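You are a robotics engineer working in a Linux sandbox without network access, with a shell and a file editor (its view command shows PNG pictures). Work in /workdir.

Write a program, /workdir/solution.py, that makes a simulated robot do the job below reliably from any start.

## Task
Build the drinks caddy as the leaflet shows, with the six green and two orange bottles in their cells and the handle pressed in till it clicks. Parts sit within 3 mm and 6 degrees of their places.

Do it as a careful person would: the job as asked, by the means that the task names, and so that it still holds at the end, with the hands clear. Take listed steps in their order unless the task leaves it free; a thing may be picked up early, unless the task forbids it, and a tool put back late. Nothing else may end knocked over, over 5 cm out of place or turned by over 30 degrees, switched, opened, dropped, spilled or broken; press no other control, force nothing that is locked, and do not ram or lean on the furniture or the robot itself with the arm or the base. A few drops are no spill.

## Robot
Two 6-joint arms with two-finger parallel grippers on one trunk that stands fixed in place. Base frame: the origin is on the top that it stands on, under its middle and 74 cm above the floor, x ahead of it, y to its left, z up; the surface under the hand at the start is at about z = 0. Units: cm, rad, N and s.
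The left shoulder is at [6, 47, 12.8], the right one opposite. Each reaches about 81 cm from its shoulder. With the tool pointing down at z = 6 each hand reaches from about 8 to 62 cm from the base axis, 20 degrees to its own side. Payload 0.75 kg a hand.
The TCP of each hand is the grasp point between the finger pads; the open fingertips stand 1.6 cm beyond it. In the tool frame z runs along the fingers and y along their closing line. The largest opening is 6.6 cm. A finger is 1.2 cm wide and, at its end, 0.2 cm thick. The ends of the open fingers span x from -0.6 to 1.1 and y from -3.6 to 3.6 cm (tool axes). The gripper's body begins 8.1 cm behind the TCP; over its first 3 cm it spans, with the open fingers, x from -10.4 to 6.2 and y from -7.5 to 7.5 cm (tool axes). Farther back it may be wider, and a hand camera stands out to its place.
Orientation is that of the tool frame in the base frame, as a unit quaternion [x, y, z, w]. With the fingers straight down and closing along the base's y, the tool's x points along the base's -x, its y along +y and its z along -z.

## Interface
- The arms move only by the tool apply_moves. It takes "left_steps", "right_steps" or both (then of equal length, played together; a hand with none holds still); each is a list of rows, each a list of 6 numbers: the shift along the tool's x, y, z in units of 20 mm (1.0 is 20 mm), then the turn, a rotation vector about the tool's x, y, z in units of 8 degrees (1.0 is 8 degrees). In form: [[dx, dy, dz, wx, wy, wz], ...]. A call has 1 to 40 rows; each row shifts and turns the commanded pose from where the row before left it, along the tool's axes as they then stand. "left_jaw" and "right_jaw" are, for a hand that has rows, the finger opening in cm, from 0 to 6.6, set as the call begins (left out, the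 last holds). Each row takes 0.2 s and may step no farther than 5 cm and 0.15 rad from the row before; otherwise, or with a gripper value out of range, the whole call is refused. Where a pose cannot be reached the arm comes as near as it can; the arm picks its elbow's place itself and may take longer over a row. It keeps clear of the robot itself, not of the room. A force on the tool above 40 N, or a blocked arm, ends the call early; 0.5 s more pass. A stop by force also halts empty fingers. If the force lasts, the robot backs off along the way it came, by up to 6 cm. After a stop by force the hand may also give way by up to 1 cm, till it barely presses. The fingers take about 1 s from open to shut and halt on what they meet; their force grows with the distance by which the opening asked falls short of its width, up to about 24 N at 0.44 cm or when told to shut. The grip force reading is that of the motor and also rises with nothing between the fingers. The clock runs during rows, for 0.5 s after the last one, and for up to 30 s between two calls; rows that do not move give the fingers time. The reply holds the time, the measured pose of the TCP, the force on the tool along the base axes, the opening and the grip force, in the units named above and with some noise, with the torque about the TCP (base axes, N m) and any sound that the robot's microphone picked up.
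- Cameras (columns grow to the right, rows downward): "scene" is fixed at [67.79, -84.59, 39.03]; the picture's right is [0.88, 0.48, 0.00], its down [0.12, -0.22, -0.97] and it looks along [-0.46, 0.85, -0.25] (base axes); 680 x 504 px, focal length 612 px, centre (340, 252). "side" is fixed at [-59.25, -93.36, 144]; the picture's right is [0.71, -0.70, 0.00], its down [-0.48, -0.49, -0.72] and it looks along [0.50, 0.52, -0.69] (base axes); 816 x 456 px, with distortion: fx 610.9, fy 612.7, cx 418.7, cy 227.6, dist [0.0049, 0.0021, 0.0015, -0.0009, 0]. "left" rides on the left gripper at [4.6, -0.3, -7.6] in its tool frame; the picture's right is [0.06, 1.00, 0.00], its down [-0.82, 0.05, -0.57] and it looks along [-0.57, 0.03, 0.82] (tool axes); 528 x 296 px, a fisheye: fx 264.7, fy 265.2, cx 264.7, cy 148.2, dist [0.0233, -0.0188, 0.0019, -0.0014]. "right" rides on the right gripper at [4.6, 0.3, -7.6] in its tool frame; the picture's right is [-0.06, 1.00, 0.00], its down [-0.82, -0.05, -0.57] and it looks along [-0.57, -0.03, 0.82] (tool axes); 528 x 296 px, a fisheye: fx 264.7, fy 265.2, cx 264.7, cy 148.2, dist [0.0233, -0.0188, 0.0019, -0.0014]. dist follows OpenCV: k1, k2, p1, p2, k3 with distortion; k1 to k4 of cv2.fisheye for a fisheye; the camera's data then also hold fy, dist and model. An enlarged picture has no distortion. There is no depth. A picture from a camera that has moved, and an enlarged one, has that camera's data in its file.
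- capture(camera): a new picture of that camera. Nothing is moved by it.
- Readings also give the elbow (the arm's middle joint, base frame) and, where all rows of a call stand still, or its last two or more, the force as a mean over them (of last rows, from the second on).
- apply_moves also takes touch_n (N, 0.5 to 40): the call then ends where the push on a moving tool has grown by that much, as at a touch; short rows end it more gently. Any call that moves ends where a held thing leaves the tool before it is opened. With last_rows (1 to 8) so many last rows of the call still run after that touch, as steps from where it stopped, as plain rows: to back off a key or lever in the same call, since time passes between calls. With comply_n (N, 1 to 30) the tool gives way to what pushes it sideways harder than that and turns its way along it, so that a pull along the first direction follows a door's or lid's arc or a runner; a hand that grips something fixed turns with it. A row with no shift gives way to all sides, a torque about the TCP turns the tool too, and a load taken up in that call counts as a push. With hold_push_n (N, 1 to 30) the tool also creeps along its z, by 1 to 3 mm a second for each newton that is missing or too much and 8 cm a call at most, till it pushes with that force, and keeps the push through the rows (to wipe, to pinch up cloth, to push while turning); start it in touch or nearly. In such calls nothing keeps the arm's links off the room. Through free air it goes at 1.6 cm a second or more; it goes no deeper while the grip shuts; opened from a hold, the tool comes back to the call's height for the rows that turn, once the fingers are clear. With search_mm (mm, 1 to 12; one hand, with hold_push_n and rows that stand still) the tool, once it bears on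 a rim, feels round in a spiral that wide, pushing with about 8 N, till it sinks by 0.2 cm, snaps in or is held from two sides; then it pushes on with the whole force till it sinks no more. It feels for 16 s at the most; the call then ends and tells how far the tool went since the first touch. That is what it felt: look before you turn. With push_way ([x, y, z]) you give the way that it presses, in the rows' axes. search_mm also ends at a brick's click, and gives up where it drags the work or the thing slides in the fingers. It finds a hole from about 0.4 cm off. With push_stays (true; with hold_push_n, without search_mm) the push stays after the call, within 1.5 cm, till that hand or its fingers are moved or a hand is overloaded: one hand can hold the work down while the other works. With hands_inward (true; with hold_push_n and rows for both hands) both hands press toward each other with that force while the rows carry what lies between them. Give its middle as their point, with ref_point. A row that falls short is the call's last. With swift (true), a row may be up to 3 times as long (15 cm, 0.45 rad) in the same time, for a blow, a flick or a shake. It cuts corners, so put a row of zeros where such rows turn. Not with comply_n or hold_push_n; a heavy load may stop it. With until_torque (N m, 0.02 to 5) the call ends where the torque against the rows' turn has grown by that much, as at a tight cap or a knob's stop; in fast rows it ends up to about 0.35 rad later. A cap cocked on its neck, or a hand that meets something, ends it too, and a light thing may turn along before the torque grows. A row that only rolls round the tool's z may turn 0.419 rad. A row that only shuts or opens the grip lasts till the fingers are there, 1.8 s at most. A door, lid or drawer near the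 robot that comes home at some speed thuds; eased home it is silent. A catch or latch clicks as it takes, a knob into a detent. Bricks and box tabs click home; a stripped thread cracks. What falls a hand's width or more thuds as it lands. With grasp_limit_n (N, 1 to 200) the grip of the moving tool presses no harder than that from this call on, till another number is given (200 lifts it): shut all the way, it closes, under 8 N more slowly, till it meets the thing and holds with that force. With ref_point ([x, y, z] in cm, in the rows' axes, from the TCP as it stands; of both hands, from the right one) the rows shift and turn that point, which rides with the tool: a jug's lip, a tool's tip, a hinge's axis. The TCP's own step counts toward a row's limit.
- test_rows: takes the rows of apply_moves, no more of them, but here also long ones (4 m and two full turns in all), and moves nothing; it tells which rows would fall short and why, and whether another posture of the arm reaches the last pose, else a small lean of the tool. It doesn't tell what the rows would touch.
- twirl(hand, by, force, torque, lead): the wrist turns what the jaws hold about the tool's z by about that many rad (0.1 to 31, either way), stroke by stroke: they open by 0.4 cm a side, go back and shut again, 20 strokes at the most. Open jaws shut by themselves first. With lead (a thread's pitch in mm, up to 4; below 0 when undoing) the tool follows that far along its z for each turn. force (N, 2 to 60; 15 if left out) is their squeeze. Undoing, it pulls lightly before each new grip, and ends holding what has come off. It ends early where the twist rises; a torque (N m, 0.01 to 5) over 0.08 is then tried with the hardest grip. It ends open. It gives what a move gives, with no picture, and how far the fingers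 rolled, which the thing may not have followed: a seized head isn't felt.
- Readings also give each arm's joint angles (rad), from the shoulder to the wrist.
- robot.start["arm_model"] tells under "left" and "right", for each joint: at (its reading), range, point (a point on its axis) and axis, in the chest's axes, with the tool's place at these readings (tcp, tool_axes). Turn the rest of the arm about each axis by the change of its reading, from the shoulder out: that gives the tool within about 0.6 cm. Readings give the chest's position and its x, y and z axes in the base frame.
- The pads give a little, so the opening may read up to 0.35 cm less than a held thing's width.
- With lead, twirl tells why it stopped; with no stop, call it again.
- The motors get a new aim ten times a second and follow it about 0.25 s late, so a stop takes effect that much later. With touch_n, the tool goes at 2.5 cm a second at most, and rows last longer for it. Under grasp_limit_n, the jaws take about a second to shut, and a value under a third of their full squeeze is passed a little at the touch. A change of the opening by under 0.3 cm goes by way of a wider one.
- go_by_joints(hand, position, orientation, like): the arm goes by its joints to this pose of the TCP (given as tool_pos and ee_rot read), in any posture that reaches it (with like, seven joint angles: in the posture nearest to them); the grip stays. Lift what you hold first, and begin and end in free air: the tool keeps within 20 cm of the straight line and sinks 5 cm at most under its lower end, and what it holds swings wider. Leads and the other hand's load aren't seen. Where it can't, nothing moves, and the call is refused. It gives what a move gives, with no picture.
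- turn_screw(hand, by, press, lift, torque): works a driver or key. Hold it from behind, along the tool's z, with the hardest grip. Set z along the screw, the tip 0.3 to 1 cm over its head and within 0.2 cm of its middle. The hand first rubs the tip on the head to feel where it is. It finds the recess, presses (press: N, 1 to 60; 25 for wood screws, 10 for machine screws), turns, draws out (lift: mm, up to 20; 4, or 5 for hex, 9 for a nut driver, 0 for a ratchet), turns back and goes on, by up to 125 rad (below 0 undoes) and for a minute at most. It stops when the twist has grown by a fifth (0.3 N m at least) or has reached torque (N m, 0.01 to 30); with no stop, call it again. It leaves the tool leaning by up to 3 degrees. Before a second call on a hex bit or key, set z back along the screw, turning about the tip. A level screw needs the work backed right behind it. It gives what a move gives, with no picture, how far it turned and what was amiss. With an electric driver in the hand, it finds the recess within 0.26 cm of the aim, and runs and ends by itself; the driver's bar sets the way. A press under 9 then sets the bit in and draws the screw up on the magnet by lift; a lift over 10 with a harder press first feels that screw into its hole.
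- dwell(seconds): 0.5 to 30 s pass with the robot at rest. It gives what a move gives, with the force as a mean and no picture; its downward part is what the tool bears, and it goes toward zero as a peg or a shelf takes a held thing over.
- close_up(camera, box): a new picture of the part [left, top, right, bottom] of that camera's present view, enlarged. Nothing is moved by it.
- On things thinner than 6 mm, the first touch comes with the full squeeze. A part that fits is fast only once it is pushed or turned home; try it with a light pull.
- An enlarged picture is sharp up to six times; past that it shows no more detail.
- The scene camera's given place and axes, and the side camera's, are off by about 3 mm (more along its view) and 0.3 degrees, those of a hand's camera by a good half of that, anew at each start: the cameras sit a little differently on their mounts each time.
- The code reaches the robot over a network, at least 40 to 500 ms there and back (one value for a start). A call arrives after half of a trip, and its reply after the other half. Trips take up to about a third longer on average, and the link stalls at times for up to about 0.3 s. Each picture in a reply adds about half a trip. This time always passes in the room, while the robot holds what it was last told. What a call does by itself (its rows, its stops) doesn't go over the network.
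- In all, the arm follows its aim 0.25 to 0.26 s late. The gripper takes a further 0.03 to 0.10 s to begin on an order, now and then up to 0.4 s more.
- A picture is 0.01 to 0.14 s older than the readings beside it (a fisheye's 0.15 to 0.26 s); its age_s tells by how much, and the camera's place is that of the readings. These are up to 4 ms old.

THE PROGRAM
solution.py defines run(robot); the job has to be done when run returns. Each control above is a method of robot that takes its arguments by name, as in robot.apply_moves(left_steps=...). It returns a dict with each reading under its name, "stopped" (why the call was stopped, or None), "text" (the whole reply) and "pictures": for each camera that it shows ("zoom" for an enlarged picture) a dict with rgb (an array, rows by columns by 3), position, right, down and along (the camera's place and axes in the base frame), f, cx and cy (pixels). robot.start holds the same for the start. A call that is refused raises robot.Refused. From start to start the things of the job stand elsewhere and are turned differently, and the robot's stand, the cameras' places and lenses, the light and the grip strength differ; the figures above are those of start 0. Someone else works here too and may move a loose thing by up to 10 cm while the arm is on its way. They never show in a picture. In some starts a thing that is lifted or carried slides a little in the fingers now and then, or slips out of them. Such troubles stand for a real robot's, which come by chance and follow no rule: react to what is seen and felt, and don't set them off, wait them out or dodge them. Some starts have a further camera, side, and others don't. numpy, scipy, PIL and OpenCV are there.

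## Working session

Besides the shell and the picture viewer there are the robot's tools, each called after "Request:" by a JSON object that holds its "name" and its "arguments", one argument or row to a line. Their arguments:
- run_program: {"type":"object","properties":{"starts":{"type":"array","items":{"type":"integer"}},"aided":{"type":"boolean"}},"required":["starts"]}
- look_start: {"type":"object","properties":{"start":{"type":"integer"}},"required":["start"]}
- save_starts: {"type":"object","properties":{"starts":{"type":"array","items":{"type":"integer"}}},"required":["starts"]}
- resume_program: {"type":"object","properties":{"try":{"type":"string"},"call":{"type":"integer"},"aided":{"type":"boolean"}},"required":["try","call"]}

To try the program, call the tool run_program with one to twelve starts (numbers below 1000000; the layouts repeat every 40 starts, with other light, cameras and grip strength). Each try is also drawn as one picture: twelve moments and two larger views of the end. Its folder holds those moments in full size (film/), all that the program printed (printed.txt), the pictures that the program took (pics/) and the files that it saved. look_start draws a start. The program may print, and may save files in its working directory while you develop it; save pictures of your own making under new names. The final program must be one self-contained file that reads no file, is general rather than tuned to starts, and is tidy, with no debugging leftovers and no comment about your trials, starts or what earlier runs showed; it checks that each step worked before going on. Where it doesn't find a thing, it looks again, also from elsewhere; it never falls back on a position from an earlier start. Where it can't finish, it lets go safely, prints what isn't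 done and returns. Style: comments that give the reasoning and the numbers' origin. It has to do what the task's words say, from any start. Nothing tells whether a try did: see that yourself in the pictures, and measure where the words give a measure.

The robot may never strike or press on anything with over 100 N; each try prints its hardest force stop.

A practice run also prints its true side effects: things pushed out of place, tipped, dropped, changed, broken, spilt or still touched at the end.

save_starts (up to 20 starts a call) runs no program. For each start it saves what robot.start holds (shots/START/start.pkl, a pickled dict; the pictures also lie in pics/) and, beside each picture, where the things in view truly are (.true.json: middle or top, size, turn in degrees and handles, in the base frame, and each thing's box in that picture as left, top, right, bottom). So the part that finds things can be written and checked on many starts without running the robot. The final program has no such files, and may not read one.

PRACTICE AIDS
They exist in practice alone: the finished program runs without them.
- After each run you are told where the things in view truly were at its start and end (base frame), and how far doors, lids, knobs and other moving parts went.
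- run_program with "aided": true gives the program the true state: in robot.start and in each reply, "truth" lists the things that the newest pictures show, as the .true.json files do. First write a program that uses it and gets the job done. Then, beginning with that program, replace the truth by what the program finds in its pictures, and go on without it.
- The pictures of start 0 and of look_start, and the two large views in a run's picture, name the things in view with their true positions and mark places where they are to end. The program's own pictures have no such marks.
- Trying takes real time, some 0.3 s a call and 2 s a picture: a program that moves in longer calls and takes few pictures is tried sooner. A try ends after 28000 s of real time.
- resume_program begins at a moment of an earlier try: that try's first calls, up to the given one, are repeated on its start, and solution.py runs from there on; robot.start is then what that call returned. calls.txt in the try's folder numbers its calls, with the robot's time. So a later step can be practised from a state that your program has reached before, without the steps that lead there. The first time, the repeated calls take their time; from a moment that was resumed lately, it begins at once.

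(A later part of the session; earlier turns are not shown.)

```bash
cd /workdir && cat src/g_world.py src/h_search.py
```

```text
# --------------------------------------------------------------------------
# The world as the robot knows it: things, cameras and what is in the way
# --------------------------------------------------------------------------

# The robot's own fixed parts as balls: the two arm bases, and the mast that leans back between them.
FIXED_BALLS = np.array([(6, y, z, r) for y in (-47, 47) for z, r in ((1, 9.0), (11, 4.5))]
                       + [(0, 0, 2, 6.0), (-0.5, 0, 8, 4.0)]
                       + [(-0.27 * (z - 6), 0, z, 3.0) for z in range(13, 80, 5)])


class Seat:
    """A place for a part: a pose in a holder, or on the table, and how deep the part goes in there."""

    def __init__(self, holder, local, depth):
        self.holder, self.local, self.depth = holder, local, depth

    @property
    def pose(self):
        return self.holder.pose @ self.local if self.holder else self.local


class Thing(Node):
    def __init__(self, estimator, name, shape, handlings):
        super().__init__(estimator, pose(), evenly(0, 0))
        self.name, self.shape, self.handlings = name, shape, handlings
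        self.placed, self.lying = False, False
        self.seat = self.home = None                    # where it sits, and where it sat at first
        self.near_seats = []                            # where it may have dropped in, once it has slipped
        self.shunned = collections.defaultdict(float)   # for each way of taking it, what its grips cost extra

    @property
    def known(self):
        return self.placed and (not self.parent or self.parent.known)

    @property
    def handling(self):
        return self.handlings[self.lying]

    def resting(self, shift, angle):
        """Its uncertainty after a nudge."""
        return standing(shift, angle) if self.pose[2, 2] > 0.99 else evenly(shift, angle)

    def put(self, local, sigma, parent=None):
        self.reset(local, sigma, parent)
        self.placed, self.seat = True, None

    def put_loose(self, frame, sigma):
        self.put(frame, sigma)
        self.lying = bool(frame[2, 2] < np.cos(50 * DEG))

    def put_in(self, seat, turning=pose(), doubt=0.0):
        play = np.array((0.15, 0.08, 0.03, 0.02, 0.004, 0.008))                     # that of a plate in a slot
        self.put(seat.local @ turning, play + doubt, seat.holder)
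        self.seat, self.lying = seat, False

    def points(self):
        return apply(self.pose, self.shape.balls[:, :3])

    def overlaps(self, points):
        """Whether a good share of the points lie within its bounds."""
        return (np.abs(apply(inverse(self.pose), points) - self.shape.middle) < self.shape.half).all(1).mean() > 0.25


def camera_pose(picture):
    axes = Rotation.from_matrix(np.c_[picture["right"], picture["down"], picture["along"]])
    return pose(picture["position"], axes.as_matrix())


class Camera(Node):
    def __init__(self, estimator, name, picture, arm):
        self.name, self.arm, self.lens = name, arm, Lens(picture)
        self.table_tints = []
        # The uncertainties are those stated for the cameras' mounts.
        if arm:
            super().__init__(estimator, inverse(arm.tool.pose) @ camera_pose(picture), evenly(0.15, 0.004), arm.tool)
        else:
            super().__init__(estimator, camera_pose(picture), (0.35, 0.35, 0.8, 0.006, 0.006, 0.006))

    def learn_tint(self, picture):
        """Notes the table's tint: that of the lightest spots where the table lies between the arms."""
        spots = np.array(list(itertools.product(range(10, 50, 2), range(-46, 48, 2), [0])))
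        pixels = self.lens.project(apply(inverse(camera_pose(picture)), spots))
        pixels = pixels[self.lens.shows(pixels)]
        if len(pixels):
            rgb = sample(cv2.blur(np.float32(picture["rgb"]), (3, 3)), pixels[None])[0]
            self.table_tints.append(tints(rgb[rgb.sum(1) >= 0.8 * np.percentile(rgb.sum(1), 90)]))


class View(Picture):
    """A picture, with how the arms stood when it was taken."""

    def __init__(self, picture, camera, postures):
        super().__init__(picture, np.median(np.vstack(camera.table_tints), axis=0))
        self.camera, self.postures = camera, postures


class World:
    def __init__(self, robot):
        self.robot, self.estimator = robot, Estimator()
        self.arms = [Arm(robot, side, self.estimator) for side in ("left", "right")]
        self.arms[0].other, self.arms[1].other = self.arms[::-1]
        sides = {arm.side: arm for arm in self.arms}
        self.cameras = {name: Camera(self.estimator, name, picture, sides.get(name))
                        for name, picture in robot.start["pictures"].items()}
        self.fixed_cameras = [camera for camera in self.cameras.values() if not camera.arm]
        self.things = []
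        self.caddy = self.add("caddy", caddy_shape())
        self.rack = self.add("divider holder", rack_shape())
        self.stand = self.add("handle holder", stand_shape())
        self.handle = self.add("handle", handle_shape(), HANDLE_HANDLINGS)
        self.long = self.add("long divider", divider_shape(LONG_HALF, (-PITCH, 0, PITCH), True), LONG_HANDLINGS)
        self.shorts = [self.add("short divider", divider_shape(SHORT_HALF, (0,), False), SHORT_HANDLINGS)
                       for _ in range(3)]
        self.greens = [self.add("green bottle", BottleShape("green"), BOTTLE_HANDLINGS) for _ in range(6)]
        self.oranges = [self.add("orange bottle", BottleShape("orange"), BOTTLE_HANDLINGS) for _ in range(2)]
        self.bottles = self.greens + self.oranges
        self.leaflet = self.add("leaflet", leaflet_shape())
        homes = [Seat(self.stand, pose(BOARD * Z), 3.2)] + [Seat(self.rack, pose((0, y, BOARD)), 1.8) for y in RACK_PLACES]
        for part, home in zip([self.handle, self.long] + self.shorts, homes):
            part.put_in(home)
            part.home = home

    def add(self, name, shape, handlings=()):
        self.things.append(Thing(self.estimator, name, shape, handlings))
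        return self.things[-1]

    def known(self, but=()):
        return [thing for thing in self.things if thing.known and thing not in but]

    def missing(self):
        return [thing for thing in self.things if not thing.known and thing is not self.leaflet]

    def free_standing(self):
        return [thing for thing in self.known([self.leaflet]) if not thing.parent]

    def contents(self, holder):
        return [thing for thing in self.things if holder and thing.parent is holder and thing.placed]

    def robot_balls(self):
        """All of the robot that can hide something, with the gaps from each shoulder up filled in."""
        balls = [FIXED_BALLS]
        for arm in self.arms:
            own, shoulder = arm.balls()[0], arm.kinematics.shoulder
            balls += [own, np.c_[np.linspace(shoulder, own[-1, :3], 12), [5.2, 4.6, 4.0] + [3.2] * 9]]
        return np.vstack(balls)

    def gaps(self, balls, more_balls, but=(), floor=True):
        """Each ball's distance from the table, the walls, the things and some other balls."""
        centres, radii = balls[..., :3].reshape(-1, 3), balls[..., 3].ravel()
        things = self.known(but)
        # Walls stand close behind the table's far and left edges, so the room is
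        # taken to end with the leaflet, the outermost thing, or just past the left arm's base.
        corner = np.maximum((72, 61), self.leaflet.points().max(0)[:2] + 1)
        others = np.vstack([FIXED_BALLS, more_balls])
        gaps = np.minimum(np.minimum(centres[:, 2] if floor else np.inf, (corner - centres[:, :2]).min(1)),
                          (cdist(centres, others[:, :3]) - others[:, 3]).min(1))
        for thing in things:
            local = apply(inverse(thing.pose), centres)
            near = (np.abs(local - thing.shape.middle) - thing.shape.half).max(1) < radii + 5
            gaps[near] = np.minimum(gaps[near], thing.shape.distance(local[near]))
        return np.minimum(gaps - radii, 5).reshape(balls.shape[:-1])

    def bears(self, thing):
        """Whether a thing could rest where it is: neither in the air nor sunk into something."""
        return -0.7 < self.gaps(moved_balls(thing.pose, thing.shape.balls), NO_BALLS, [thing]).min() < 1.0

    def hidden(self, eye, points, balls, but=()):
        """Which points the balls or the things hide from an eye."""
        centres, radii = balls[:, :3] - eye, balls[:, 3] + 0.1
        outside = norm(centres, axis=1) > radii
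        along = unit(points - eye) @ centres[outside].T
        hidden = ((along > np.sqrt(((centres ** 2).sum(1) - radii ** 2)[outside]))
                  & (along < norm(points - eye, axis=1)[:, None])).any(1)
        for thing in self.known(but):
            back = inverse(thing.pose)
            hidden[~hidden] = thing.shape.hides(apply(back, eye), apply(back, points[~hidden]))
        return hidden

    def shoot(self, camera, points=None):
        """A new view; if points are given, enlarged round them, and None if they are out of sight."""
        box = None
        if points is not None:
            local = apply(inverse(camera.pose), points)
            pixels = camera.lens.project(local)
            seen = camera.lens.shows(pixels) & ~self.hidden(camera.pose[:3, 3], points, self.robot_balls(), self.things)
            if not seen.any():
                return None
            box = camera.lens.box_round(pixels[seen], 3.5 * camera.lens.focus[0] / np.median(norm(local[seen], axis=1)))
        if box:
            picture = self.robot.close_up(camera=camera.name, box=box)["pictures"]["zoom"]
        else:
            picture = self.robot.capture(camera=camera.name)["pictures"][camera.name]
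        return View(picture, camera, [arm.tool.angles for arm in self.arms])

    @contextlib.contextmanager
    def as_in(self, view):
        """Reckons, for a while, with the arms where they were for an earlier view."""
        now = [arm.tool.angles for arm in self.arms]
        for arm, angles in zip(self.arms, view.postures):
            arm.tool.read(angles)
        try:
            yield
        finally:
            for arm, angles in zip(self.arms, now):
                arm.tool.read(angles)

    def hider(self, camera, thing):
        eye, frame, balls = camera.pose[:3, 3], thing.pose, self.robot_balls()
        return lambda points: self.hidden(eye, apply(frame, points), balls, [thing])

    def trace(self, view, thing):
        with self.as_in(view):
            return Trace(view.lens, thing.shape, inverse(view.camera.pose) @ thing.pose, self.hider(view.camera, thing))

    def sight(self, view, thing):
        """How many points of a thing's outline a view should show."""
        return len(self.trace(view, thing).pixels)

    def presence(self, view, thing):
        """How much of the thing's colour shows where it should be; 1 if too little of it is in sight to tell."""
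        points = thing.shape.balls[:, :3]
        with self.as_in(view):
            pixels = view.lens.project(apply(inverse(view.camera.pose) @ thing.pose, points))
            seen = view.lens.shows(pixels) & ~self.hider(view.camera, thing)(points)
        seen &= sample(view.colours["black"], pixels[None])[0] < 0.5        # that would be the robot
        return sample(view.colours[thing.shape.colour], pixels[None, seen]).mean() if seen.mean() > 0.4 else 1.0

    def match(self, view, thing):
        with self.as_in(view):
            placed, _, spread = self.estimator.relation(view.camera, thing)
            return match_outline(view, thing.shape, placed, spread + np.diag(evenly(0.02, 0.001) ** 2),
                                 self.hider(view.camera, thing))

    def accept(self, view, thing, match):
        with self.as_in(view):
            self.estimator.update(view.camera, thing, match)


# --------------------------------------------------------------------------
# Finding things: colours seen from many sides suggest places on the table,
# and a place is believed once the thing's outline fits there
# --------------------------------------------------------------------------

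TABLE_GRID = np.stack(np.meshgrid(np.arange(-4.0, 84), np.arange(-72.0, 80), 0.0, indexing="ij"), -1)[:, :, 0]
SPACE = TABLE_GRID[:, :, None] + np.arange(22)[:, None] * Z
# Support is the share of an outline that lies on edges: 0.45 to 0.9 for true ones, up to about 0.3 for false ones.
GOOD_SUPPORT, FAIR_SUPPORT = 0.4, 0.33
FEWEST_POINTS = 20


def unexplained(world, view, colour):
    """A view's map of a colour, less the known things that have it."""
    suits = view.colours[colour].copy()
    with world.as_in(view):
        for thing in world.known():
            if thing.shape.colour == colour:
                balls = moved_balls(inverse(view.camera.pose) @ thing.pose, thing.shape.balls)
                balls = balls[balls[:, 2] > balls[:, 3]]
                radii = view.lens.focus[0] * (balls[:, 3] + 0.4) / norm(balls[:, :3], axis=1)
                for pixel, radius in zip(view.lens.project(balls[:, :3]), radii):
                    cv2.circle(suits, pixel.round().astype(int).tolist(), round(radius), 0, cv2.FILLED)
    return suits


def colour_evidence(world, maps, points):
    """Near 1 where the maps of all views show a colour at the points, below 0 where some show the bare table."""
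    suits = bare = 0
    for view, colour_map in maps.items():
        with world.as_in(view):
            pixels = view.lens.project(apply(inverse(view.camera.pose), points))
        shown = view.lens.shows(pixels)
        suits = suits + shown * sample(colour_map, pixels)
        bare = bare + shown * sample(view.colours["table"], pixels)
    return (suits - 2 * bare) / (suits + 2 * bare + 1)


def likely_places(world, views, colour, points, weights, yaws):
    """Yields the poses on the table that give these points the most evidence of a colour, best first."""
    maps = {view: unexplained(world, view, colour) for view in views}
    layers = points[:, 2] // 3
    scores = np.zeros((len(yaws),) + TABLE_GRID.shape[:2])
    reach = int(norm(points[:, :2], axis=1).max()) + 1.5
    for layer in np.unique(layers):
        mine = layers == layer
        evidence = colour_evidence(world, maps, TABLE_GRID + points[mine, 2].mean() * Z)
        for score, yaw in zip(scores, yaws):
            x, y, _ = apply(flat_pose(0, 0, yaw), points[mine]).T
            kernel = np.histogram2d(x, y, np.arange(-reach, reach + 1), weights=weights[mine])[0]
            score += cv2.filter2D(evidence, -1, kernel / np.abs(weights).sum(), borderType=cv2.BORDER_CONSTANT)
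    while scores.max() > 0.1:
        best, row, column = np.unravel_index(scores.argmax(), scores.shape)
        x, y, _ = TABLE_GRID[row, column]
        note('  place', colour, x, y, yaws[best] / DEG, scores.max())  #DEV
        yield flat_pose(x, y, yaws[best])
        alike = np.abs(wrap(yaws - yaws[best])) < 25 * DEG
        scores[alike[:, None, None] & (norm(TABLE_GRID - (x, y, 0), axis=2) < 3.5)] = -1


def refine(world, views, things):
    """Fits things to views, the plainest sight first. Gives the outlines' mean support."""
    sights = [(world.sight(view, thing), view, thing) for view in views for thing in things]
    found, total = 0.0, 10.0            # a few points alone prove nothing
    for count, view, thing in sorted(sights, key=lambda sight: -sight[0]):
        match = world.match(view, thing) if count >= FEWEST_POINTS else None
        if match:
            found, total = found + match.support * match.count, total + match.count
            keep('match', view.camera.name, thing.name, match.support, match.count)  #DEV
            if match.support > GOOD_SUPPORT:
                world.accept(view, thing, match)
    return found / total


def best_fit(world, views, things, guesses, possible=lambda: True):
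    """Fits things from each of some guesses, keeps the best fit, and tells whether there was one.

    A guess is a function that sets up the filter, and the support that it needs.
    A later one is believed only where it fits clearly better.
    """
    before = after = world.estimator.snapshot()
    best = 0.0
    for guess, needed in guesses:
        world.estimator.restore(before)
        guess()
        support = refine(world, views, things)
        note('  fit', things[0].name, guess.func.__name__, support, things[0].pose[:3, 3], things[0].pose[:3, 2])  #DEV
        if support > max(needed, best + 0.06) and possible():
            best, after = support, world.estimator.snapshot()
    world.estimator.restore(after)
    return after is not before


def find(world, views, missing):
    """Finds things of one kind that stand on the table, with what they hold."""
    shape, contents = missing[0].shape, world.contents(missing[0])
    points = np.vstack([shape.balls[:, :3]] + [apply(part.local, part.shape.balls[:, :3])
                                               for part in contents if part.shape.colour == shape.colour])
    # Of the turns that look the same, a thing that was seen before keeps the nearest.
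    yaws = yaw_of(missing[0].pose) + np.arange(-shape.period / 2, shape.period / 2, 6 * DEG)
    places = likely_places(world, views, shape.colour, points, np.ones(len(points)), yaws)
    failures = 0

    def is_free(frame):
        others = world.known([world.leaflet, missing[0], *contents])
        return not any(thing.overlaps(apply(frame, points)) for thing in others)

    for place in filter(is_free, places):
        guess = functools.partial(missing[0].put_loose, place, standing(1.2, 5 * DEG))      # as far as colours can tell
        if best_fit(world, views, missing[:1] + contents, [(guess, FAIR_SUPPORT)], lambda: is_free(missing[0].pose)):
            missing.pop(0)
        else:
            failures += 1
        if not missing or failures == 6:
            break


def find_leaflet(world, views):
    """The leaflet is only an obstacle, so its colour places it well enough: white, with table before and beside it."""
    sheet = [(19.3 * (z / 26.5 - 0.5), y, z) for y in range(-20, 21) for z in (1, 4)]
    around = [(-11.5, y, 0) for y in range(-20, 21)] + [(x, y, 0) for x in range(-10, 0) for y in (-25, -23, 23)]
    weights = np.r_[np.ones(len(sheet)), -np.ones(len(around))]
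    places = likely_places(world, views, "white", np.array(sheet + around), weights, np.arange(-9, 10, 3) * DEG)
    place = next(places, None)
    if place is not None:
        world.leaflet.put(place, standing(0, 0))


def find_missing(world, views):
    """Looks for every thing whose place isn't known; the caddy first, as it calibrates the cameras best."""
    for things in ([world.caddy], [world.stand], [world.rack], world.greens, world.oranges):
        if not all(thing.placed for thing in things):
            find(world, views, [thing for thing in things if not thing.placed])
    if not world.leaflet.known:
        find_leaflet(world, views)


def edge_evidence(world, views, colours, points):
    """For each point a matrix M, such that d M d tells how plainly the views show an unknown edge there along d."""
    total = 0
    for view in views:
        counts = cv2.dilate(np.max([view.colours[colour] for colour in colours], axis=0), np.ones((3, 3)))
        with world.as_in(view):
            frame = view.camera.pose
            for thing in world.known([world.leaflet]):
                for pixel in world.trace(view, thing).pixels:
                    cv2.circle(counts, pixel.round().astype(int).tolist(), 3, 0, cv2.FILLED)
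        local = apply(inverse(frame), points)
        # Directions in the picture are complex numbers; squared, they are the same for both senses of an edge.
        down, right = np.gradient(np.log(view.rgb[..., 2] + 0.2 * view.bright))
        squared = counts * (right - 1j * down) ** 2 / (right ** 2 + down ** 2 + 0.02 ** 2)
        blur = 0.5 * view.lens.focus[0] / np.median(norm(local, axis=1))        # half a step of the grid
        found = ndimage.map_coordinates(blur * ndimage.gaussian_filter(squared, blur),
                                        view.lens.project(local).T[::-1], order=0)
        # The picture's two axes, turned to stand square to each point's ray.
        rays, axes = unit(local), X + 1j * Y
        axes = (axes - (rays + Z) * (rays @ axes / (1.001 + rays[:, 2]))[:, None]) @ frame[:3, :3].T
        total = total - np.einsum("n,nk,nl->nkl", found, axes, axes).real
    return total / len(views)


def spread_out(points, count):
    """The indices of so many of the points, each as far as can be from those before it."""
    chosen = [0]
    while len(chosen) < min(count, len(points)):
        chosen.append(cdist(points, points[chosen]).min(1).argmax())
    return chosen


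class Evidence:
    """Where in the space over the table the views show a part's colours and edges that nothing known explains."""

    def __init__(self, world, views, part):
        shape, eyes = part.shape, itertools.product((-50, 50), repeat=3)
        outline = functools.reduce(Outline.__add__, (shape.outline(shape.middle + eye) for eye in eyes))
        self.outline = outline[spread_out(outline.points, 70)]
        self.inner = shape.balls[spread_out(shape.balls, 25), :3]
        colours = set(outline.colour)
        maps = {view: np.max([unexplained(world, view, colour) for colour in colours], axis=0) for view in views}
        self.colour = colour_evidence(world, maps, SPACE.reshape(len(SPACE), -1, 3)).reshape(SPACE.shape[:3])
        near = ndimage.maximum_filter(self.colour, 5) >= min(0.3, self.colour.max())
        self.colour[near] -= ramp(world.gaps(np.pad(SPACE[near], ((0, 0), (0, 1))), NO_BALLS, floor=False), 0.6, 0)
        # What falls comes to rest low down, and mostly near to where it was last known to be.
        self.colour -= 0.03 * SPACE[..., 2] + 0.004 * norm(SPACE - part.pose[:3, 3], axis=3)
        self.edges = np.zeros(SPACE.shape + (3,))
        self.edges[near] = edge_evidence(world, views, colours, SPACE[near])

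    @staticmethod
    def cells(points):
        indices = np.clip(np.rint(points - SPACE[0, 0, 0]).astype(int), 0, np.array(SPACE.shape[:3]) - 1)
        return tuple(np.moveaxis(indices, -1, 0))

    def rate(self, frames):
        """How well the shape suits the evidence at each of many poses."""
        points, along = apply(frames, self.outline.points), self.outline.along @ frames[:, :3, :3].swapaxes(1, 2)
        edges = np.tanh(SAT * np.einsum("npk,npkl,npl->np", along, self.edges[self.cells(points)], along))
        colour = self.colour[self.cells(apply(frames, self.inner))]
        return edges.mean(1) + 0.5 * colour.mean(1) - 0.2 * np.maximum(-points[..., 2].min(1), 0.3)


def likely_poses(world, views, part):
    """Yields poses of a part, in any attitude, that suit the evidence, best first. They are bred from random ones."""
    evidence, shape, rng, count = Evidence(world, views, part), part.shape, np.random.default_rng(len(views)), 100000
    spots = SPACE[evidence.colour >= evidence.colour.max() - 0.6]
    frames = (pose(rng.choice(spots, count), Rotation.from_quat(rng.normal(size=(count, 4))).as_matrix())
              @ pose(-rng.choice(evidence.inner, count)))
    scores = np.concatenate([evidence.rate(batch) for batch in np.split(frames, 20)])
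    levers = np.r_[1, 1, 1, np.sqrt(shape.half @ shape.half - shape.half ** 2) / 1.5]
    for count, generations, stride in ((5000, 15, 2.0), (1500, 40, 1.0), (400, 60, 0.5)):
        best = np.argsort(-scores)[:count]
        frames, scores = frames[best], scores[best]
        for _ in range(generations):
            twists = stride * rng.normal(size=(count, 6)) * rng.random((count, 6)) / levers
            bred = frames @ pose(shape.middle) @ twist_pose(twists) @ pose(-shape.middle)
            rated = evidence.rate(bred)
            frames[rated > scores], scores = bred[rated > scores], np.maximum(rated, scores)
    while np.isfinite(scores.max()):
        best = frames[scores.argmax()]
        yield best
        yield best @ pose(2 * shape.middle, turn(np.pi * X))            # at this scale, upside down looks much alike
        apart = shape.distance(apply(inverse(best) @ frames, evidence.outline.points)).max(1)
        scores -= np.where(apart < 1.2, np.inf, 0.04 * (apart < 8))


def find_fallen(world, views, anywhere):
    """Looks for missing parts where they would be after a mishap: askew in a seat, or else anywhere."""
    for part in world.missing():
        if part.handlings and not part.placed:
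            guesses = [(functools.partial(part.put_in, seat, doubt=doubt), GOOD_SUPPORT)
                       for doubt in (gripped(0.3, 0.02), gripped(2.0, 0.15))
                       for seat in part.near_seats if seat.holder and seat.holder.known]
            guesses += [(functools.partial(part.put_loose, frame, evenly(0.5, 0.08)), FAIR_SUPPORT)
                        for frame in itertools.islice(likely_poses(world, views, part), 20 * anywhere)]
            best_fit(world, views, [part], guesses, functools.partial(world.bears, part))


def track(world, views, thing, loose, sigmas):
    """Refits a thing that may have shifted at the loose node; the wider the sigma, the more support it needs."""
    return best_fit(world, views, [thing], [(functools.partial(loose.loosen, sigma), FAIR_SUPPORT + 0.07 * sigma[0])
                                            for sigma in sigmas])


def confirm(world, views, things, nudge=0.05):
    """Follows small shifts of things on the table, and forgets the places of those that should show but don't."""
    for thing in things:
        sights = np.array([world.sight(view, thing) for view in views])
        plain = sights[sights >= FEWEST_POINTS].sum()
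        found = plain > 2.5 * FEWEST_POINTS and track(world, views, thing, thing,
                                                      (thing.resting(nudge, nudge / 12), thing.resting(1.2, 0.08)))
        # A far or half hidden outline often fits badly; its colour, 0.5 to 0.9 if it is there, then decides.
        if not found and (plain > 8 * FEWEST_POINTS or any(world.presence(view, thing) < 0.35 for view in views)):
            thing.placed = False
            note('GONE', thing.name, thing.pose[:3, 3], sights)  #DEV


def insist(world, views, things, nudge=0.05):
    """Confirms things that the work can't go on without."""
    confirm(world, views, things, nudge)
    for thing in things:
        if not thing.known:
            raise Trouble("the %s isn't where it was" % thing.name)
```

```bash
cd /workdir && cat src/e_estimate.py src/f_motion.py
```

```text
# --------------------------------------------------------------------------
# One Kalman filter holds everything uncertain: where the things are, where
# the cameras sit, and how the arms differ from their readings. Every outline
# matched in a picture thus also calibrates the arm that carries the camera.
# --------------------------------------------------------------------------

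class Estimator:
    def __init__(self):
        self.nodes, self.covariance = [], np.zeros((0, 0))

    def enrol(self, node):
        self.nodes.append(node)
        self.covariance = np.pad(self.covariance, (0, 6))
        return slice(6 * len(self.nodes) - 6, 6 * len(self.nodes))

    def snapshot(self):
        return self.covariance.copy(), [dict(vars(node)) for node in self.nodes]

    def restore(self, snapshot):
        self.covariance = snapshot[0].copy()
        for node, state in zip(self.nodes, snapshot[1]):
            vars(node).update(state)

    def relation(self, viewer, node):
        """A node's pose in a viewer's frame, that pose's Jacobian and its covariance."""
        placed = inverse(viewer.pose) @ node.pose
        jacobian = node.jacobian() - adjoint(inverse(placed)) @ viewer.jacobian()
        return placed, jacobian, jacobian @ self.covariance @ jacobian.T

    def update(self, viewer, node, match):
        """Takes in a match; iterated, since the first corrections are some degrees."""
        done = np.zeros(len(self.covariance))
        for _ in range(3):
            placed, jacobian, spread = self.relation(viewer, node)
            gap = twist_of(inverse(match.placed) @ placed) - jacobian @ done
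            gain = self.covariance @ jacobian.T @ inverse(np.eye(6) + match.information @ spread)
            step = gain @ (match.pull - match.information @ gap) - done
            for other in self.nodes:
                other.correct(step[other.slot])
            done += step
        left = self.covariance - gain @ match.information @ jacobian @ self.covariance
        self.covariance = (left + left.T) / 2


class Node:
    """A pose relative to a parent; its error is a twist in its own axes."""

    known = True

    def __init__(self, estimator, local, sigma, parent=None):
        self.estimator, self.slot = estimator, estimator.enrol(self)
        self.reset(local, sigma, parent)

    def reset(self, local, sigma, parent=None):
        self.local, self.parent = local, parent
        self.estimator.covariance[self.slot] = self.estimator.covariance[:, self.slot] = 0
        self.loosen(sigma)

    def loosen(self, sigma):
        self.estimator.covariance[self.slot, self.slot] += np.diag(np.square(sigma))

    @property
    def pose(self):
        return self.parent.pose @ self.local if self.parent else self.local

    def jacobian(self):
        """How the pose's twist depends on the filter's state."""
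        if self.parent:
            out = adjoint(inverse(self.local)) @ self.parent.jacobian()
        else:
            out = np.zeros((6, len(self.estimator.covariance)))
        out[:, self.slot] = self.own_jacobian()
        return out

    def own_jacobian(self):
        return np.eye(6)

    def correct(self, step):
        self.local = self.local @ twist_pose(step)


class Tool(Node):
    """The tool's true pose; its six errors are the offsets of the joints from their readings."""

    def __init__(self, estimator, kinematics):
        # The tool lies 2 to 6 degrees off its reading, mostly through the wrist.
        shoulder = Node(estimator, pose(kinematics.shoulder), evenly(0.25, 0.005))
        super().__init__(estimator, None, (0.015, 0.012, 0.012, 0.045, 0.04, 0.05), shoulder)
        self.kinematics, self.angles, self.offsets = kinematics, np.zeros(6), np.zeros(6)

    def read(self, angles):
        self.angles = angles
        self.local = self.kinematics.chain(angles + self.offsets)[0]

    def own_jacobian(self):
        return self.kinematics.jacobian(self.angles + self.offsets)

    def correct(self, step):
        self.offsets = self.offsets + step
        self.read(self.angles)


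def evenly(shift, angle):
    """Uncertainty of a pose that is free in all ways."""
    return np.repeat((shift, angle), 3)


def standing(shift, yaw):
    """Uncertainty of a thing that stands on a level top."""
    return np.array((shift, shift, 0.02, 0.002, 0.002, yaw))


def gripped(shift, swing):
    """Uncertainty of a thing between flat pads that close along its y."""
    return np.array((shift, 0.04, shift, 0.008, swing, 0.008))


# --------------------------------------------------------------------------
# Moving an arm
# --------------------------------------------------------------------------

OPEN = 6.6
BACK_OFF = pose(-6.5 * Z)       # where the tool stands before a grip and after letting go
# How far each joint stays behind its command, fitted to readings: through friction, and through
# weight for each cm of the hand's lever about it. The shoulder's friction grows with its load.
FRICTION_LAG = np.array([0.0045, 0.0, 0.0065, 0.0025, 0.0025, 0.003])
SAG = np.array([0, 4.4, 3.0, 6.0, 4.0, 0]) * 1e-4
SAG_A_KILO = np.array([0, 4.0, 2.0, 14.0, 10.0, 0]) * 1e-4
LAG_A_SAG = np.array([0, 0.52, 0.05, 0, 0, 0])
JOINT_SLACK = 0.05              # room kept to the joint limits, for that lag and for sag
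BRISK, CAREFUL, SLOW = 3.5, 1.2, 0.4        # cm a row at the fastest point of a move


class Trouble(Exception):
    """A step did not work out."""


class Arm:
    def __init__(self, robot, side, estimator):
        self.robot, self.side = robot, side
        self.kinematics = Kinematics(robot.start["arm_model"][side], np.array(robot.start["chest position"]))
        self.tool = Tool(estimator, self.kinematics)
        self.other = self.held = None
        self.hold = Node(estimator, pose(), evenly(0, 0), self.tool)    # how the held thing has slid
        self.read(robot.start)
        self.opening = OPEN
        self.command, self.anchored = self.tool.angles, False
        self.clicked = False
        self.bias = np.zeros(6)         # command less reading, beyond the expected sag and friction
        self.lead = np.zeros(6)         # which way each joint last turned

    def read(self, reply):
        # The tool's pose is read more finely than the joints are.
        self.tool.read(self.kinematics.solve(pose(reply[self.side + "_tool_pos"] - self.kinematics.shoulder,
                                                  Rotation.from_quat(reply[self.side + "_ee_rot"]).as_matrix())))
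        self.width = reply[self.side + "_width"]
        self.force = np.array(reply[self.side + "_ft_force"])

    def solve(self, tools):
        """The readings at which the tool truly has these poses."""
        return self.kinematics.solve(inverse(self.tool.parent.pose) @ tools) - self.tool.offsets

    def reaches(self, angles, spare=0.0):
        return self.kinematics.slack(angles) > JOINT_SLACK + spare

    def balls(self, angles=None, opening=None, load=None):
        """The arm as balls, for each row of angles; load is more balls, in the tool frame."""
        angles = np.atleast_2d(self.tool.angles if angles is None else angles)
        tool, points, axes = self.kinematics.chain(angles + self.tool.offsets)
        hand = hand_balls(self.width if opening is None else opening)
        hand = hand if load is None else np.vstack([hand, load])
        elbow, wrist = points[2][:, None], points[4][:, None]
        corner = 0.96 * elbow - self.kinematics.crook * np.cross(axes[1][:, None], elbow)
        share = np.arange(1, 8)[:, None] / 7
        centres = np.hstack([apply(tool, hand[:, :3]), wrist + share * (elbow - wrist), share[2:] * corner])
        radii = np.r_[hand[:, 3], LINK_RADII]
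        return np.dstack([apply(self.tool.parent.pose, centres), np.broadcast_to(radii, centres.shape[:2])])

    def take_hold(self, part, grip, slid=pose()):
        """From now on the part rides with the tool."""
        self.hold.reset(slid, gripped(0.15, 0.02), self.tool)
        part.put(inverse(grip), evenly(0, 0), self.hold)
        self.held = part

    def load(self):
        """The held thing's balls in the tool frame."""
        if self.held:
            return moved_balls(self.hold.local @ self.held.local, self.held.shape.balls)
        return None

    def holding_at(self, frame):
        """The tool pose that gives the held thing this pose."""
        return frame @ inverse(self.hold.local @ self.held.local)

    def timing(self, first, last, pace):
        """Shares of the way from one posture to another, one a row, easing in and out."""
        tools = self.kinematics.chain(np.linspace(first, last, 9))[0]
        length = 8 * norm(np.diff(tools[:, :3, 3], axis=0), axis=1).max()
        swing = 8 * norm(turn_vector(inverse(tools[:-1, :3, :3]) @ tools[1:, :3, :3]), axis=1).max()
        # A turn counts at a lever of 32 cm, which keeps brisk rows under the limit of 0.15 rad.
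        count = 1 + int(np.pi / 2 * max(length, 32 * swing, 25 * np.abs(last - first).max()) / pace)
        return (1 - np.cos(np.pi * np.arange(1, count + 1) / count)) / 2

    def anchor(self):
        """A small move to a pose given outright: rows count from the last pose commanded, which no reading tells."""
        inward = unit((self.kinematics.shoulder - self.tool.pose[:3, 3]) * (1, 1, 0))
        angles = self.solve(shifted(self.tool.pose, 0.5 * (Z + inward)))
        given = shifted(self.kinematics.chain(angles)[0], self.kinematics.shoulder)
        with contextlib.suppress(self.robot.Refused):
            self.take_in(self.robot.go_by_joints(hand=self.side, position=given[:3, 3].tolist(),
                                                 orientation=Rotation.from_matrix(given[:3, :3]).as_quat().tolist(),
                                                 like=np.insert(angles * self.kinematics.signs, 2, 0).tolist()))
            self.command, self.anchored, self.bias = angles, True, np.zeros(6)

    def follow(self, postures, pace):
        """Goes through postures by the joints, slowing at each so that no corner is cut."""
        ends = [self.tool.angles] + list(postures)
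        self.play(np.vstack([a + self.timing(a, b, pace)[:, None] * (b - a) for a, b in zip(ends, ends[1:])]))

    def glide(self, tool, pace=CAREFUL, free=True):
        """Takes the tool straight to a pose; free tells that it will touch nothing there."""
        shares = self.timing(self.tool.angles, self.solve(tool), pace)
        path = self.solve(np.array([blend(self.tool.pose, tool, share) for share in shares]))
        jump = np.abs(np.diff(path, axis=0, prepend=[self.tool.angles])).max()
        if not self.reaches(path, -0.6 * JOINT_SLACK).all() or jump > 0.5:
            raise Trouble("the %s arm can't reach that far" % self.side)
        self.play(path, free)

    def settle(self, tool, tolerance, tries=4):
        """Repeats a short move till the readings show the tool there."""
        for _ in range(tries):
            miss = twist_of(inverse(tool) @ self.tool.pose)
            note('  settle', miss[:3], miss[3:] / DEG)  #DEV
            if norm(miss[:3]) < tolerance and norm(miss[3:]) < tolerance / 12:
                break
            self.glide(tool, SLOW)

    def sway(self, path):
        """Adds to a path a wiggle of the held thing's foot, along and across it, by the joints that bear no weight."""
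        rows, light, reach = np.arange(1, len(path) + 1), [0, 3, 4, 5], self.held.shape.half[0]
        shifts = np.c_[0.15 * np.sin(rows * np.pi / 2), 0.18 * np.sin(rows * np.pi / 3), np.zeros((len(rows), 4))]
        jacobian = adjoint(inverse(self.hold.local @ self.held.local)) @ self.tool.own_jacobian()
        jacobian = (jacobian * np.array([[1], [1], [1], [3], [reach], [reach]]))[:, light]
        path[:, light] += shifts @ jacobian @ inverse(jacobian.T @ jacobian + np.diag([200, 25, 25, 25]))
        return path

    def play(self, path, free=True):
        """Makes the readings follow a path: each joint's command leads it by its sag and friction."""
        tools, points, axes = self.kinematics.chain(path)
        hand, load = (np.cross(axes, tools[:, :3, 3] - back * tools[:, :3, 2] - points)[..., 2].T for back in (10, 0))
        sags = hand * SAG + load * SAG_A_KILO * (self.held.handling.mass if self.held else 0)
        commands = []
        for step, angles, sag in zip(np.diff(path, axis=0, prepend=[self.tool.angles]), path, sags):
            self.lead = np.clip(self.lead + step / 0.0015, -1, 1)
            commands.append(angles + sag + self.bias + self.lead * (FRICTION_LAG + LAG_A_SAG * np.abs(sag)))
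        travel = np.abs(path[-1] - self.tool.angles)
        self.send(commands + commands[-1:])             # a still row, as pictures are a little old
        self.lead *= 0.5
        if free:
            self.bias += 0.3 * (path[-1] - self.tool.angles)
        # The offsets change a little with the posture.
        self.tool.loosen(np.full(6, 0.0001 + 0.0004 * np.sqrt(min(travel.max(), 1.0))))

    def rows(self, commands):
        """Joint commands as the robot takes them: steps of the tool, in units of 2 cm and 8 degrees."""
        tools = self.kinematics.chain(np.vstack([self.command, commands]))[0]
        return {self.side + "_steps": [(twist_of(step) / evenly(2.0, 8 * DEG)).tolist()
                                       for step in inverse(tools[:-1]) @ tools[1:]]}

    def guarded(self, tool):
        """Whether the robot would stop short of this pose to keep clear of itself."""
        path = np.vstack([np.linspace(self.command, self.solve(tool @ BACK_OFF), 12), self.solve(tool)])
        text = self.robot.test_rows(**self.rows(path))["text"]
        note('  guard?', text)  #DEV
        return "robot's body" in text and "%d (" % len(path) in text

    def send(self, commands):
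        for first in range(0, len(commands), 40):
            batch = commands[first:first + 40]
            self.take_in(self.robot.apply_moves(**self.rows(batch), **{self.side + "_jaw": self.opening}))
            self.command = batch[-1]

    def take_in(self, reply):
        self.read(reply)
        self.other.read(reply)          # an arm at rest creeps on toward its command
        self.clicked |= "snap" in reply["text"] or "click" in reply["text"]
        if "heard" in reply["text"]: note('  HEARD', [k for k in reply if "heard" in k])  #DEV
        if reply["stopped"] or "out of reach" in reply["text"]:
            # The robot now counts its rows from about where the tool has got to.
            self.command, self.anchored = self.tool.angles, False
            note('STOP', [l for l in reply['text'].split('\n') if not l.startswith(('left_', 'right_', 'chest'))], self.force, self.width)  #DEV
            raise Trouble("the %s arm stopped: %s" % (self.side, reply["stopped"] or "out of reach"))
        if self.held and not self.opening and not self.grips(self.held):
            note('STOP left the tool (width)', self.width)  #DEV
            raise Trouble("the %s has slipped out of the fingers" % self.held.name)

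    def set_jaws(self, opening):
        """Opens or shuts the fingers; the still rows outlast their delay and their second of travel."""
        self.opening = opening
        self.send([self.command] * 6)

    def grips(self, part):
        """Whether the opening is that of the part, which the pads make seem up to 0.35 narrower."""
        return -0.45 < self.width - part.handling.width < 0.3
```

```bash
cd /workdir && cat src/a_geom.py src/b_shapes.py
```

```text
import collections
import contextlib
import functools
import itertools

import cv2
import numpy as np
from scipy import ndimage
from scipy.optimize import linear_sum_assignment
from scipy.spatial.distance import cdist
from scipy.spatial.transform import Rotation

# --------------------------------------------------------------------------
# Geometry. Lengths are in cm, angles in rad; a pose is a 4 x 4 matrix.
# --------------------------------------------------------------------------

DEG = np.pi / 180
X, Y, Z = np.eye(3)
norm, inverse = np.linalg.norm, np.linalg.inv


def turn(vector):
    """Rotation matrix of a rotation vector, or of each of many."""
    return Rotation.from_rotvec(vector).as_matrix()


def turn_about(axis, angles):
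    return turn(np.multiply.outer(angles, axis))


def turn_vector(matrix):
    return Rotation.from_matrix(matrix).as_rotvec()


def pose(place=(0, 0, 0), axes=(X, Y, Z)):
    out = np.zeros(np.broadcast_shapes(np.shape(place)[:-1], np.shape(axes)[:-2]) + (4, 4))
    out[..., :3, :3], out[..., :3, 3], out[..., 3, 3] = axes, place, 1
    return out


def flat_pose(x, y, yaw, z=0.0):
    return pose((x, y, z), turn_about(Z, yaw))


def yaw_of(frame):
    return np.arctan2(frame[1, 0], frame[0, 0])


def apply(frame, points):
    """Points carried out of a frame, or out of each of many."""
    place = frame[:3, 3] if frame.ndim == 2 else frame[:, None, :3, 3]
    return np.asarray(points, float) @ np.swapaxes(frame[..., :3, :3], -1, -2) + place


def moved_balls(frame, balls):
    return np.c_[apply(frame, balls[:, :3]), balls[:, 3]]


def shifted(frame, shift):
    """The pose moved along the base axes."""
    return pose(frame[..., :3, 3] + shift, frame[..., :3, :3])


def twist_pose(twist):
    """Pose of a twist, or of each of many: three shifts, then a rotation vector."""
    return pose(twist[..., :3], turn(twist[..., 3:]))


def twist_of(frame):
    return np.r_[frame[:3, 3], turn_vector(frame[:3, :3])]


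def adjoint(frame):
    """Carries a small twist from the frame's own axes to its parent's."""
    out = np.zeros((6, 6))
    out[:3, :3] = out[3:, 3:] = frame[:3, :3]
    out[:3, 3:] = np.cross(frame[:3, 3], frame[:3, :3].T).T
    return out


def blend(first, second, share):
    """The pose a share of the way from the first to the second."""
    swing = turn_vector(first[:3, :3].T @ second[:3, :3])
    return pose(first[:3, 3] + share * (second[:3, 3] - first[:3, 3]),
                first[:3, :3] @ turn(share * swing))


def unit(vectors):
    vectors = np.asarray(vectors, float)
    return vectors / np.maximum(norm(vectors, axis=-1, keepdims=True), 1e-9)


def wrap(angle, period=2 * np.pi):
    return (angle + period / 2) % period - period / 2


# --------------------------------------------------------------------------
# The shapes of the things, measured in enlarged pictures. Each has its origin
# in the middle of its foot, x along its length and z up.
# --------------------------------------------------------------------------

BOARD = 0.8                     # caddy walls and floor, base plates of the holders
FLOOR = 1.1                     # top of the caddy's floor, which stands on small feet
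RIM = 6.6                       # top of the caddy's walls
SOCKET_TOP = 7.0
PLATE_HEIGHT = 7.0              # a divider
PLATE_THICKNESS = 0.6
SLOT = 0.73                     # width of a divider's slots
LONG_HALF, SHORT_HALF = 12.45, 6.05
PITCH = 6.4                     # from cell to cell
RACK_PLACES = (9.0, -9.0, -3.0, 3.0)    # y in the rack: the long divider, the short ones
BOTTLE_HEIGHT, BOTTLE_RADIUS, CAP_RADIUS = 15.2, 2.7, 1.52
HANDLE_HEIGHT = 20.7
BAR_LEVEL = 19.45               # middle of the handle's bar over its feet
LEG_X = 13.85                   # middle of a handle leg and of a socket
SOCKET_FLOOR = 3.1
EDGE_STEP = 0.2                 # spacing of the points on a modelled edge
CREASE, CONTOUR, STRIPE = range(3)      # between two faces, against the background, a pale printed line


def box(x, y, z, colour, bevel=0.06, drawn=True):
    """A box from three ranges; one that is not drawn only hides and blocks."""
    limits = np.sort(np.array([x, y, z], float), axis=1)
    return limits[:, 0], limits[:, 1], colour, bevel, drawn


class Outline:
    """Points on the edges of a shape as one eye sees them."""

    def __init__(self, points, along, outward, kind, edge, colour):
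        self.points, self.along, self.outward = np.broadcast_arrays(points, along, outward)
        self.kind, self.edge, self.colour = (np.broadcast_to(field, len(points)) for field in (kind, edge, colour))

    def __getitem__(self, keep):
        return Outline(*(field[keep] for field in vars(self).values()))

    def __len__(self):
        return len(self.points)

    def __add__(self, other):
        return Outline(*map(np.concatenate, zip(vars(self).values(), vars(other).values())))


class Edges:
    """Rounded edges, each between two faces."""

    def __init__(self, edges):
        """edges: (points, normal of one face, normal of the other, bevel, colour)."""
        self.points = np.vstack([e[0] for e in edges])
        self.face_a, self.face_b = (
            np.vstack([np.broadcast_to(unit(e[k]), e[0].shape) for e in edges]) for k in (1, 2))
        counts = [len(e[0]) for e in edges]
        self.bevel = np.repeat([e[3] for e in edges], counts)[:, None]
        self.colour = np.repeat([e[4] for e in edges], counts)
        self.edge = np.repeat(np.arange(len(edges)), counts)
        self.along = unit(np.cross(self.face_a, self.face_b))

    def outline(self, eye):
        to_eye = unit(eye - self.points)
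        facing = np.sort([(to_eye * self.face_a).sum(1), (to_eye * self.face_b).sum(1)], axis=0)
        corner = self.face_a + self.face_b
        outward = unit(np.cross(self.along, to_eye))
        outward *= np.where((outward * corner).sum(1) < 0, -1, 1)[:, None]
        contour = facing[0] < 0
        # A rounded edge shows where the ray grazes it, or else in its middle.
        bulge = np.where(contour[:, None], outward, unit(corner))
        points = self.points + self.bevel * (bulge - corner)
        # Beside a face seen nearly edge on, a crease merges with the contour.
        keep = (facing[1] > 0) & (contour | (facing[0] > 0.12))
        return Outline(points, self.along, outward, np.where(contour, CONTOUR, CREASE), self.edge, self.colour)[keep]


def line_points(first, last):
    first, last = np.asarray(first, float), np.asarray(last, float)
    count = max(1, int(norm(last - first) / EDGE_STEP))
    return first + (np.arange(count)[:, None] + 0.5) / count * (last - first)


def filling_balls(low, high, spacing=2.0):
    """A grid of balls (x, y, z, radius) that fills a box out to its corners."""
    radius = (high - low).min() / 2
    lines = [np.linspace(a + radius, b - radius, 1 + int((b - a - 2 * radius) / spacing + 0.7))
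             for a, b in zip(low, high)]
    return np.array(list(itertools.product(*lines, [radius])))


class BoxShape:
    """A thing made of boxes."""

    slop = 0.015                        # how far an edge may show from where it is modelled

    def __init__(self, boxes, period=np.pi):
        self.period = period            # the turn about z after which it looks the same
        self.low = np.array([b[0] for b in boxes])
        self.high = np.array([b[1] for b in boxes])
        self.colour = boxes[0][2]       # the main one
        self.middle = (self.low.min(0) + self.high.max(0)) / 2
        self.half = self.high.max(0) - self.middle
        self.balls = np.vstack([filling_balls(low, high) for low, high in zip(self.low, self.high)])
        edges = []
        for (low, high, colour, bevel, drawn), axis, sign_a, sign_b in itertools.product(
                boxes, range(3), (-1, 1), (-1, 1)):
            along, face_a, face_b = np.roll(np.eye(3), -axis, axis=0) * [[1], [sign_a], [sign_b]]
            half = (high - low) / 2
            middle = low + half * (1 + face_a + face_b)
            points = line_points(middle - along * half, middle + along * half)
            # Where another box joins on, there is no edge.
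            joined = np.minimum(self.distance(points + 0.04 * face_a - 0.02 * face_b),
                                self.distance(points + 0.04 * face_b - 0.02 * face_a)) < 0
            if drawn and not joined.all():
                edges.append((points[~joined], face_a, face_b, bevel, colour))
        self.edges = Edges(edges) if edges else None

    def outline(self, eye):
        outline = self.edges.outline(eye)
        return outline[~self.hides(eye, outline.points, shrink=0.07, spare=0.5)]

    def distance(self, points):
        """Signed distance from the surface."""
        points = points[..., None, :]
        beyond = np.maximum(self.low - points, points - self.high)
        return (norm(np.maximum(beyond, 0), axis=-1) + np.minimum(beyond.max(-1), 0)).min(-1)

    def hides(self, eye, points, shrink=0.0, spare=0.1):
        """Which points lie behind the shape, by more than the spare length."""
        ray = (points - eye)[:, None, :] + 1e-9
        near, far = (self.low + shrink - eye) / ray, (self.high - shrink - eye) / ray
        enter, leave = np.minimum(near, far).max(2), np.maximum(near, far).min(2)
        return ((enter < leave) & (leave > 0) & (enter < 1 - spare / norm(ray, axis=2))).any(1)


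class BottleShape:
    """A bottle; its glass hardly shows, so its label, its cap and the foot of the drink are outlined."""

    DRUMS = np.array([(BOTTLE_RADIUS, 0.0, 10.6), (2.35, 10.6, 11.7), (1.9, 11.7, 12.6),
                      (CAP_RADIUS, 12.6, BOTTLE_HEIGHT)])          # radius, foot, top
    SIDES = ((BOTTLE_RADIUS, 1.4, 9.1), (CAP_RADIUS, 13.8, 15.1))  # label and cap
    STRIPE_LEVEL = 9.25
    slop = 0.028
    period = 15 * DEG                   # any turn would do; grips are tried in these steps
    middle = np.array([0, 0, BOTTLE_HEIGHT / 2])
    half = np.array([BOTTLE_RADIUS, BOTTLE_RADIUS, BOTTLE_HEIGHT / 2])
    balls = np.array([(0, 0, z, BOTTLE_RADIUS) for z in (2.7, 4.5, 6.3, 8.1)] + [(0, 0, 10.5, 2.2), (0, 0, 14.0, 1.5)]
                     + [(1.8 * np.cos(a), 1.8 * np.sin(a), 0.9, 0.9) for a in np.arange(8) * np.pi / 4])

    def __init__(self, colour):
        self.colour = colour
        edges = []
        for radius, level, face, bevel in ((CAP_RADIUS, BOTTLE_HEIGHT, Z, 0.12), (2.5, 0.2, -Z, 0.3)):
            angles = np.linspace(0, 2 * np.pi, 4 * int(1.6 * radius / EDGE_STEP), endpoint=False)
            for arc in np.split(angles, 4):
                radial = np.c_[np.cos(arc), np.sin(arc), 0 * arc]
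                edges.append((radius * radial + level * Z, radial, face, bevel, colour))
        self.edges = Edges(edges)

    def outline(self, eye):
        outline = self.edges.outline(eye)
        for number, ((radius, foot, top), sign) in enumerate(itertools.product(self.SIDES, (-1, 1))):
            # The ray grazes a drum along one of its straight lines.
            if radius < 0.9 * norm(eye[:2]):
                radial = turn(sign * np.arccos(radius / norm(eye[:2])) * Z) @ unit(eye * (1, 1, 0))
                points = line_points(radius * radial + foot * Z, radius * radial + top * Z)
                outline += Outline(points, Z, radial, CONTOUR, 8 + number, self.colour)
        angles = np.arange(0, 2 * np.pi, EDGE_STEP / BOTTLE_RADIUS)
        radial, along, _ = turn_about(Z, angles).transpose(2, 0, 1)
        points = BOTTLE_RADIUS * radial + self.STRIPE_LEVEL * Z
        outline += Outline(points, along, Z, STRIPE, 14 + angles.astype(int), self.colour)[
            (unit(eye - points) * radial).sum(1) > 0.05]
        return outline[~self.hides(eye, outline.points, shrink=0.3, spare=0.8)]

    def distance(self, points):
        radius, foot, top = self.DRUMS.T
        across = norm(points[..., :2], axis=-1)[..., None] - radius
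        along = np.maximum(foot - points[..., 2:], points[..., 2:] - top)
        return (np.hypot(np.maximum(across, 0), np.maximum(along, 0))
                + np.minimum(np.maximum(across, along), 0)).min(-1)

    def hides(self, eye, points, shrink=0.0, spare=0.1):
        radius, foot, top = self.DRUMS.T
        ray = points - eye + 1e-9
        flat = (ray[:, :2] ** 2).sum(1)[:, None]
        nearest = -(ray[:, :2] @ eye[:2])[:, None] / flat
        chord = nearest ** 2 - (eye[:2] @ eye[:2] - (radius - shrink) ** 2) / flat
        half = np.sqrt(np.maximum(chord, 0))
        lower, upper = (foot + shrink - eye[2]) / ray[:, 2:], (top - shrink - eye[2]) / ray[:, 2:]
        enter = np.maximum(nearest - half, np.minimum(lower, upper))
        leave = np.minimum(nearest + half, np.maximum(lower, upper))
        return ((enter < leave) & (leave > 0) & (enter < 1 - spare / norm(ray, axis=1)[:, None])).any(1)


def caddy_shape():
    """An open box, 25 x 12.2 inside, with pairs of ribs for the dividers and a socket at each end."""
    boxes = [box((-13.3, 13.3), (-6.9, 6.9), (FLOOR - BOARD, FLOOR), "brown")]
    wall = (FLOOR, RIM)
    for s in (-1, 1):
        boxes += [box((-13.3, 13.3), (6.1 * s, 6.9 * s), wall, "brown"),
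                  box((12.5 * s, 13.3 * s), (-6.1, 6.1), wall, "brown"),
                  box((13.3 * s, 14.68 * s), (-1.33, 1.33), (2.6, SOCKET_TOP), "black", 0.03)]
        for rib in (np.array([0.35, 0.75]), np.array([-0.35, -0.75])):
            boxes.append(box((12.1 * s, 12.5 * s), rib, wall, "brown", drawn=False))
            boxes += [box(x + rib, (5.7 * s, 6.1 * s), wall, "brown", drawn=False) for x in (-PITCH, 0, PITCH)]
    return BoxShape(boxes)


def divider_shape(half, slots, slots_up):
    """A plate with slots through half its height."""
    thick = (-PLATE_THICKNESS / 2, PLATE_THICKNESS / 2)
    lower, upper = (0, PLATE_HEIGHT / 2), (PLATE_HEIGHT / 2, PLATE_HEIGHT)
    cuts = np.r_[-half, np.add.outer(slots, (-SLOT / 2, SLOT / 2)).ravel(), half].reshape(-1, 2)
    return BoxShape([box((-half, half), thick, lower if slots_up else upper, "wood")]
                    + [box(x, thick, upper if slots_up else lower, "wood") for x in cuts])


def rack_shape():
    pegs = [box((x - 0.7, x + 0.7), (y + 0.38 * s, y + 0.98 * s), (BOARD, 2.6), "wood", drawn=False)
            for x, y, s in itertools.product((-4.2, 4.2), RACK_PLACES, (-1, 1))]
    return BoxShape([box((-7, 7), (-11, 11), (0, BOARD), "wood")] + pegs, 2 * np.pi)


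def handle_shape():
    legs = [box((s * (LEG_X - 0.5), s * (LEG_X + 0.5)), (-1, 1), (0, HANDLE_HEIGHT), "black") for s in (-1, 1)]
    bar = box((0.5 - LEG_X, LEG_X - 0.5), (-0.9, 0.9), (BAR_LEVEL - 0.9, BAR_LEVEL + 0.9), "wood", 0.4)
    return BoxShape(legs + [bar])


def stand_shape():
    cheeks = [box((x - 1.5, x + 1.5), (1.08 * s, 1.88 * s), (BOARD, 4.0), "wood", drawn=False)
              for x, s in itertools.product((-LEG_X, LEG_X), (-1, 1))]
    return BoxShape([box((-16.5, 16.5), (-3.5, 3.5), (0, BOARD), "wood")] + cheeks)


def leaflet_shape():
    """A sheet 42 wide on a wedge 19.3 deep and 26.5 high that rises along x, as a flight of steps."""
    return BoxShape([box((19.3 * (share - 0.5), 9.65), (-21, 21), (26.5 * share, 26.5 * (share + 1 / 12)),
                         "white", drawn=False) for share in np.arange(12) / 12])
```

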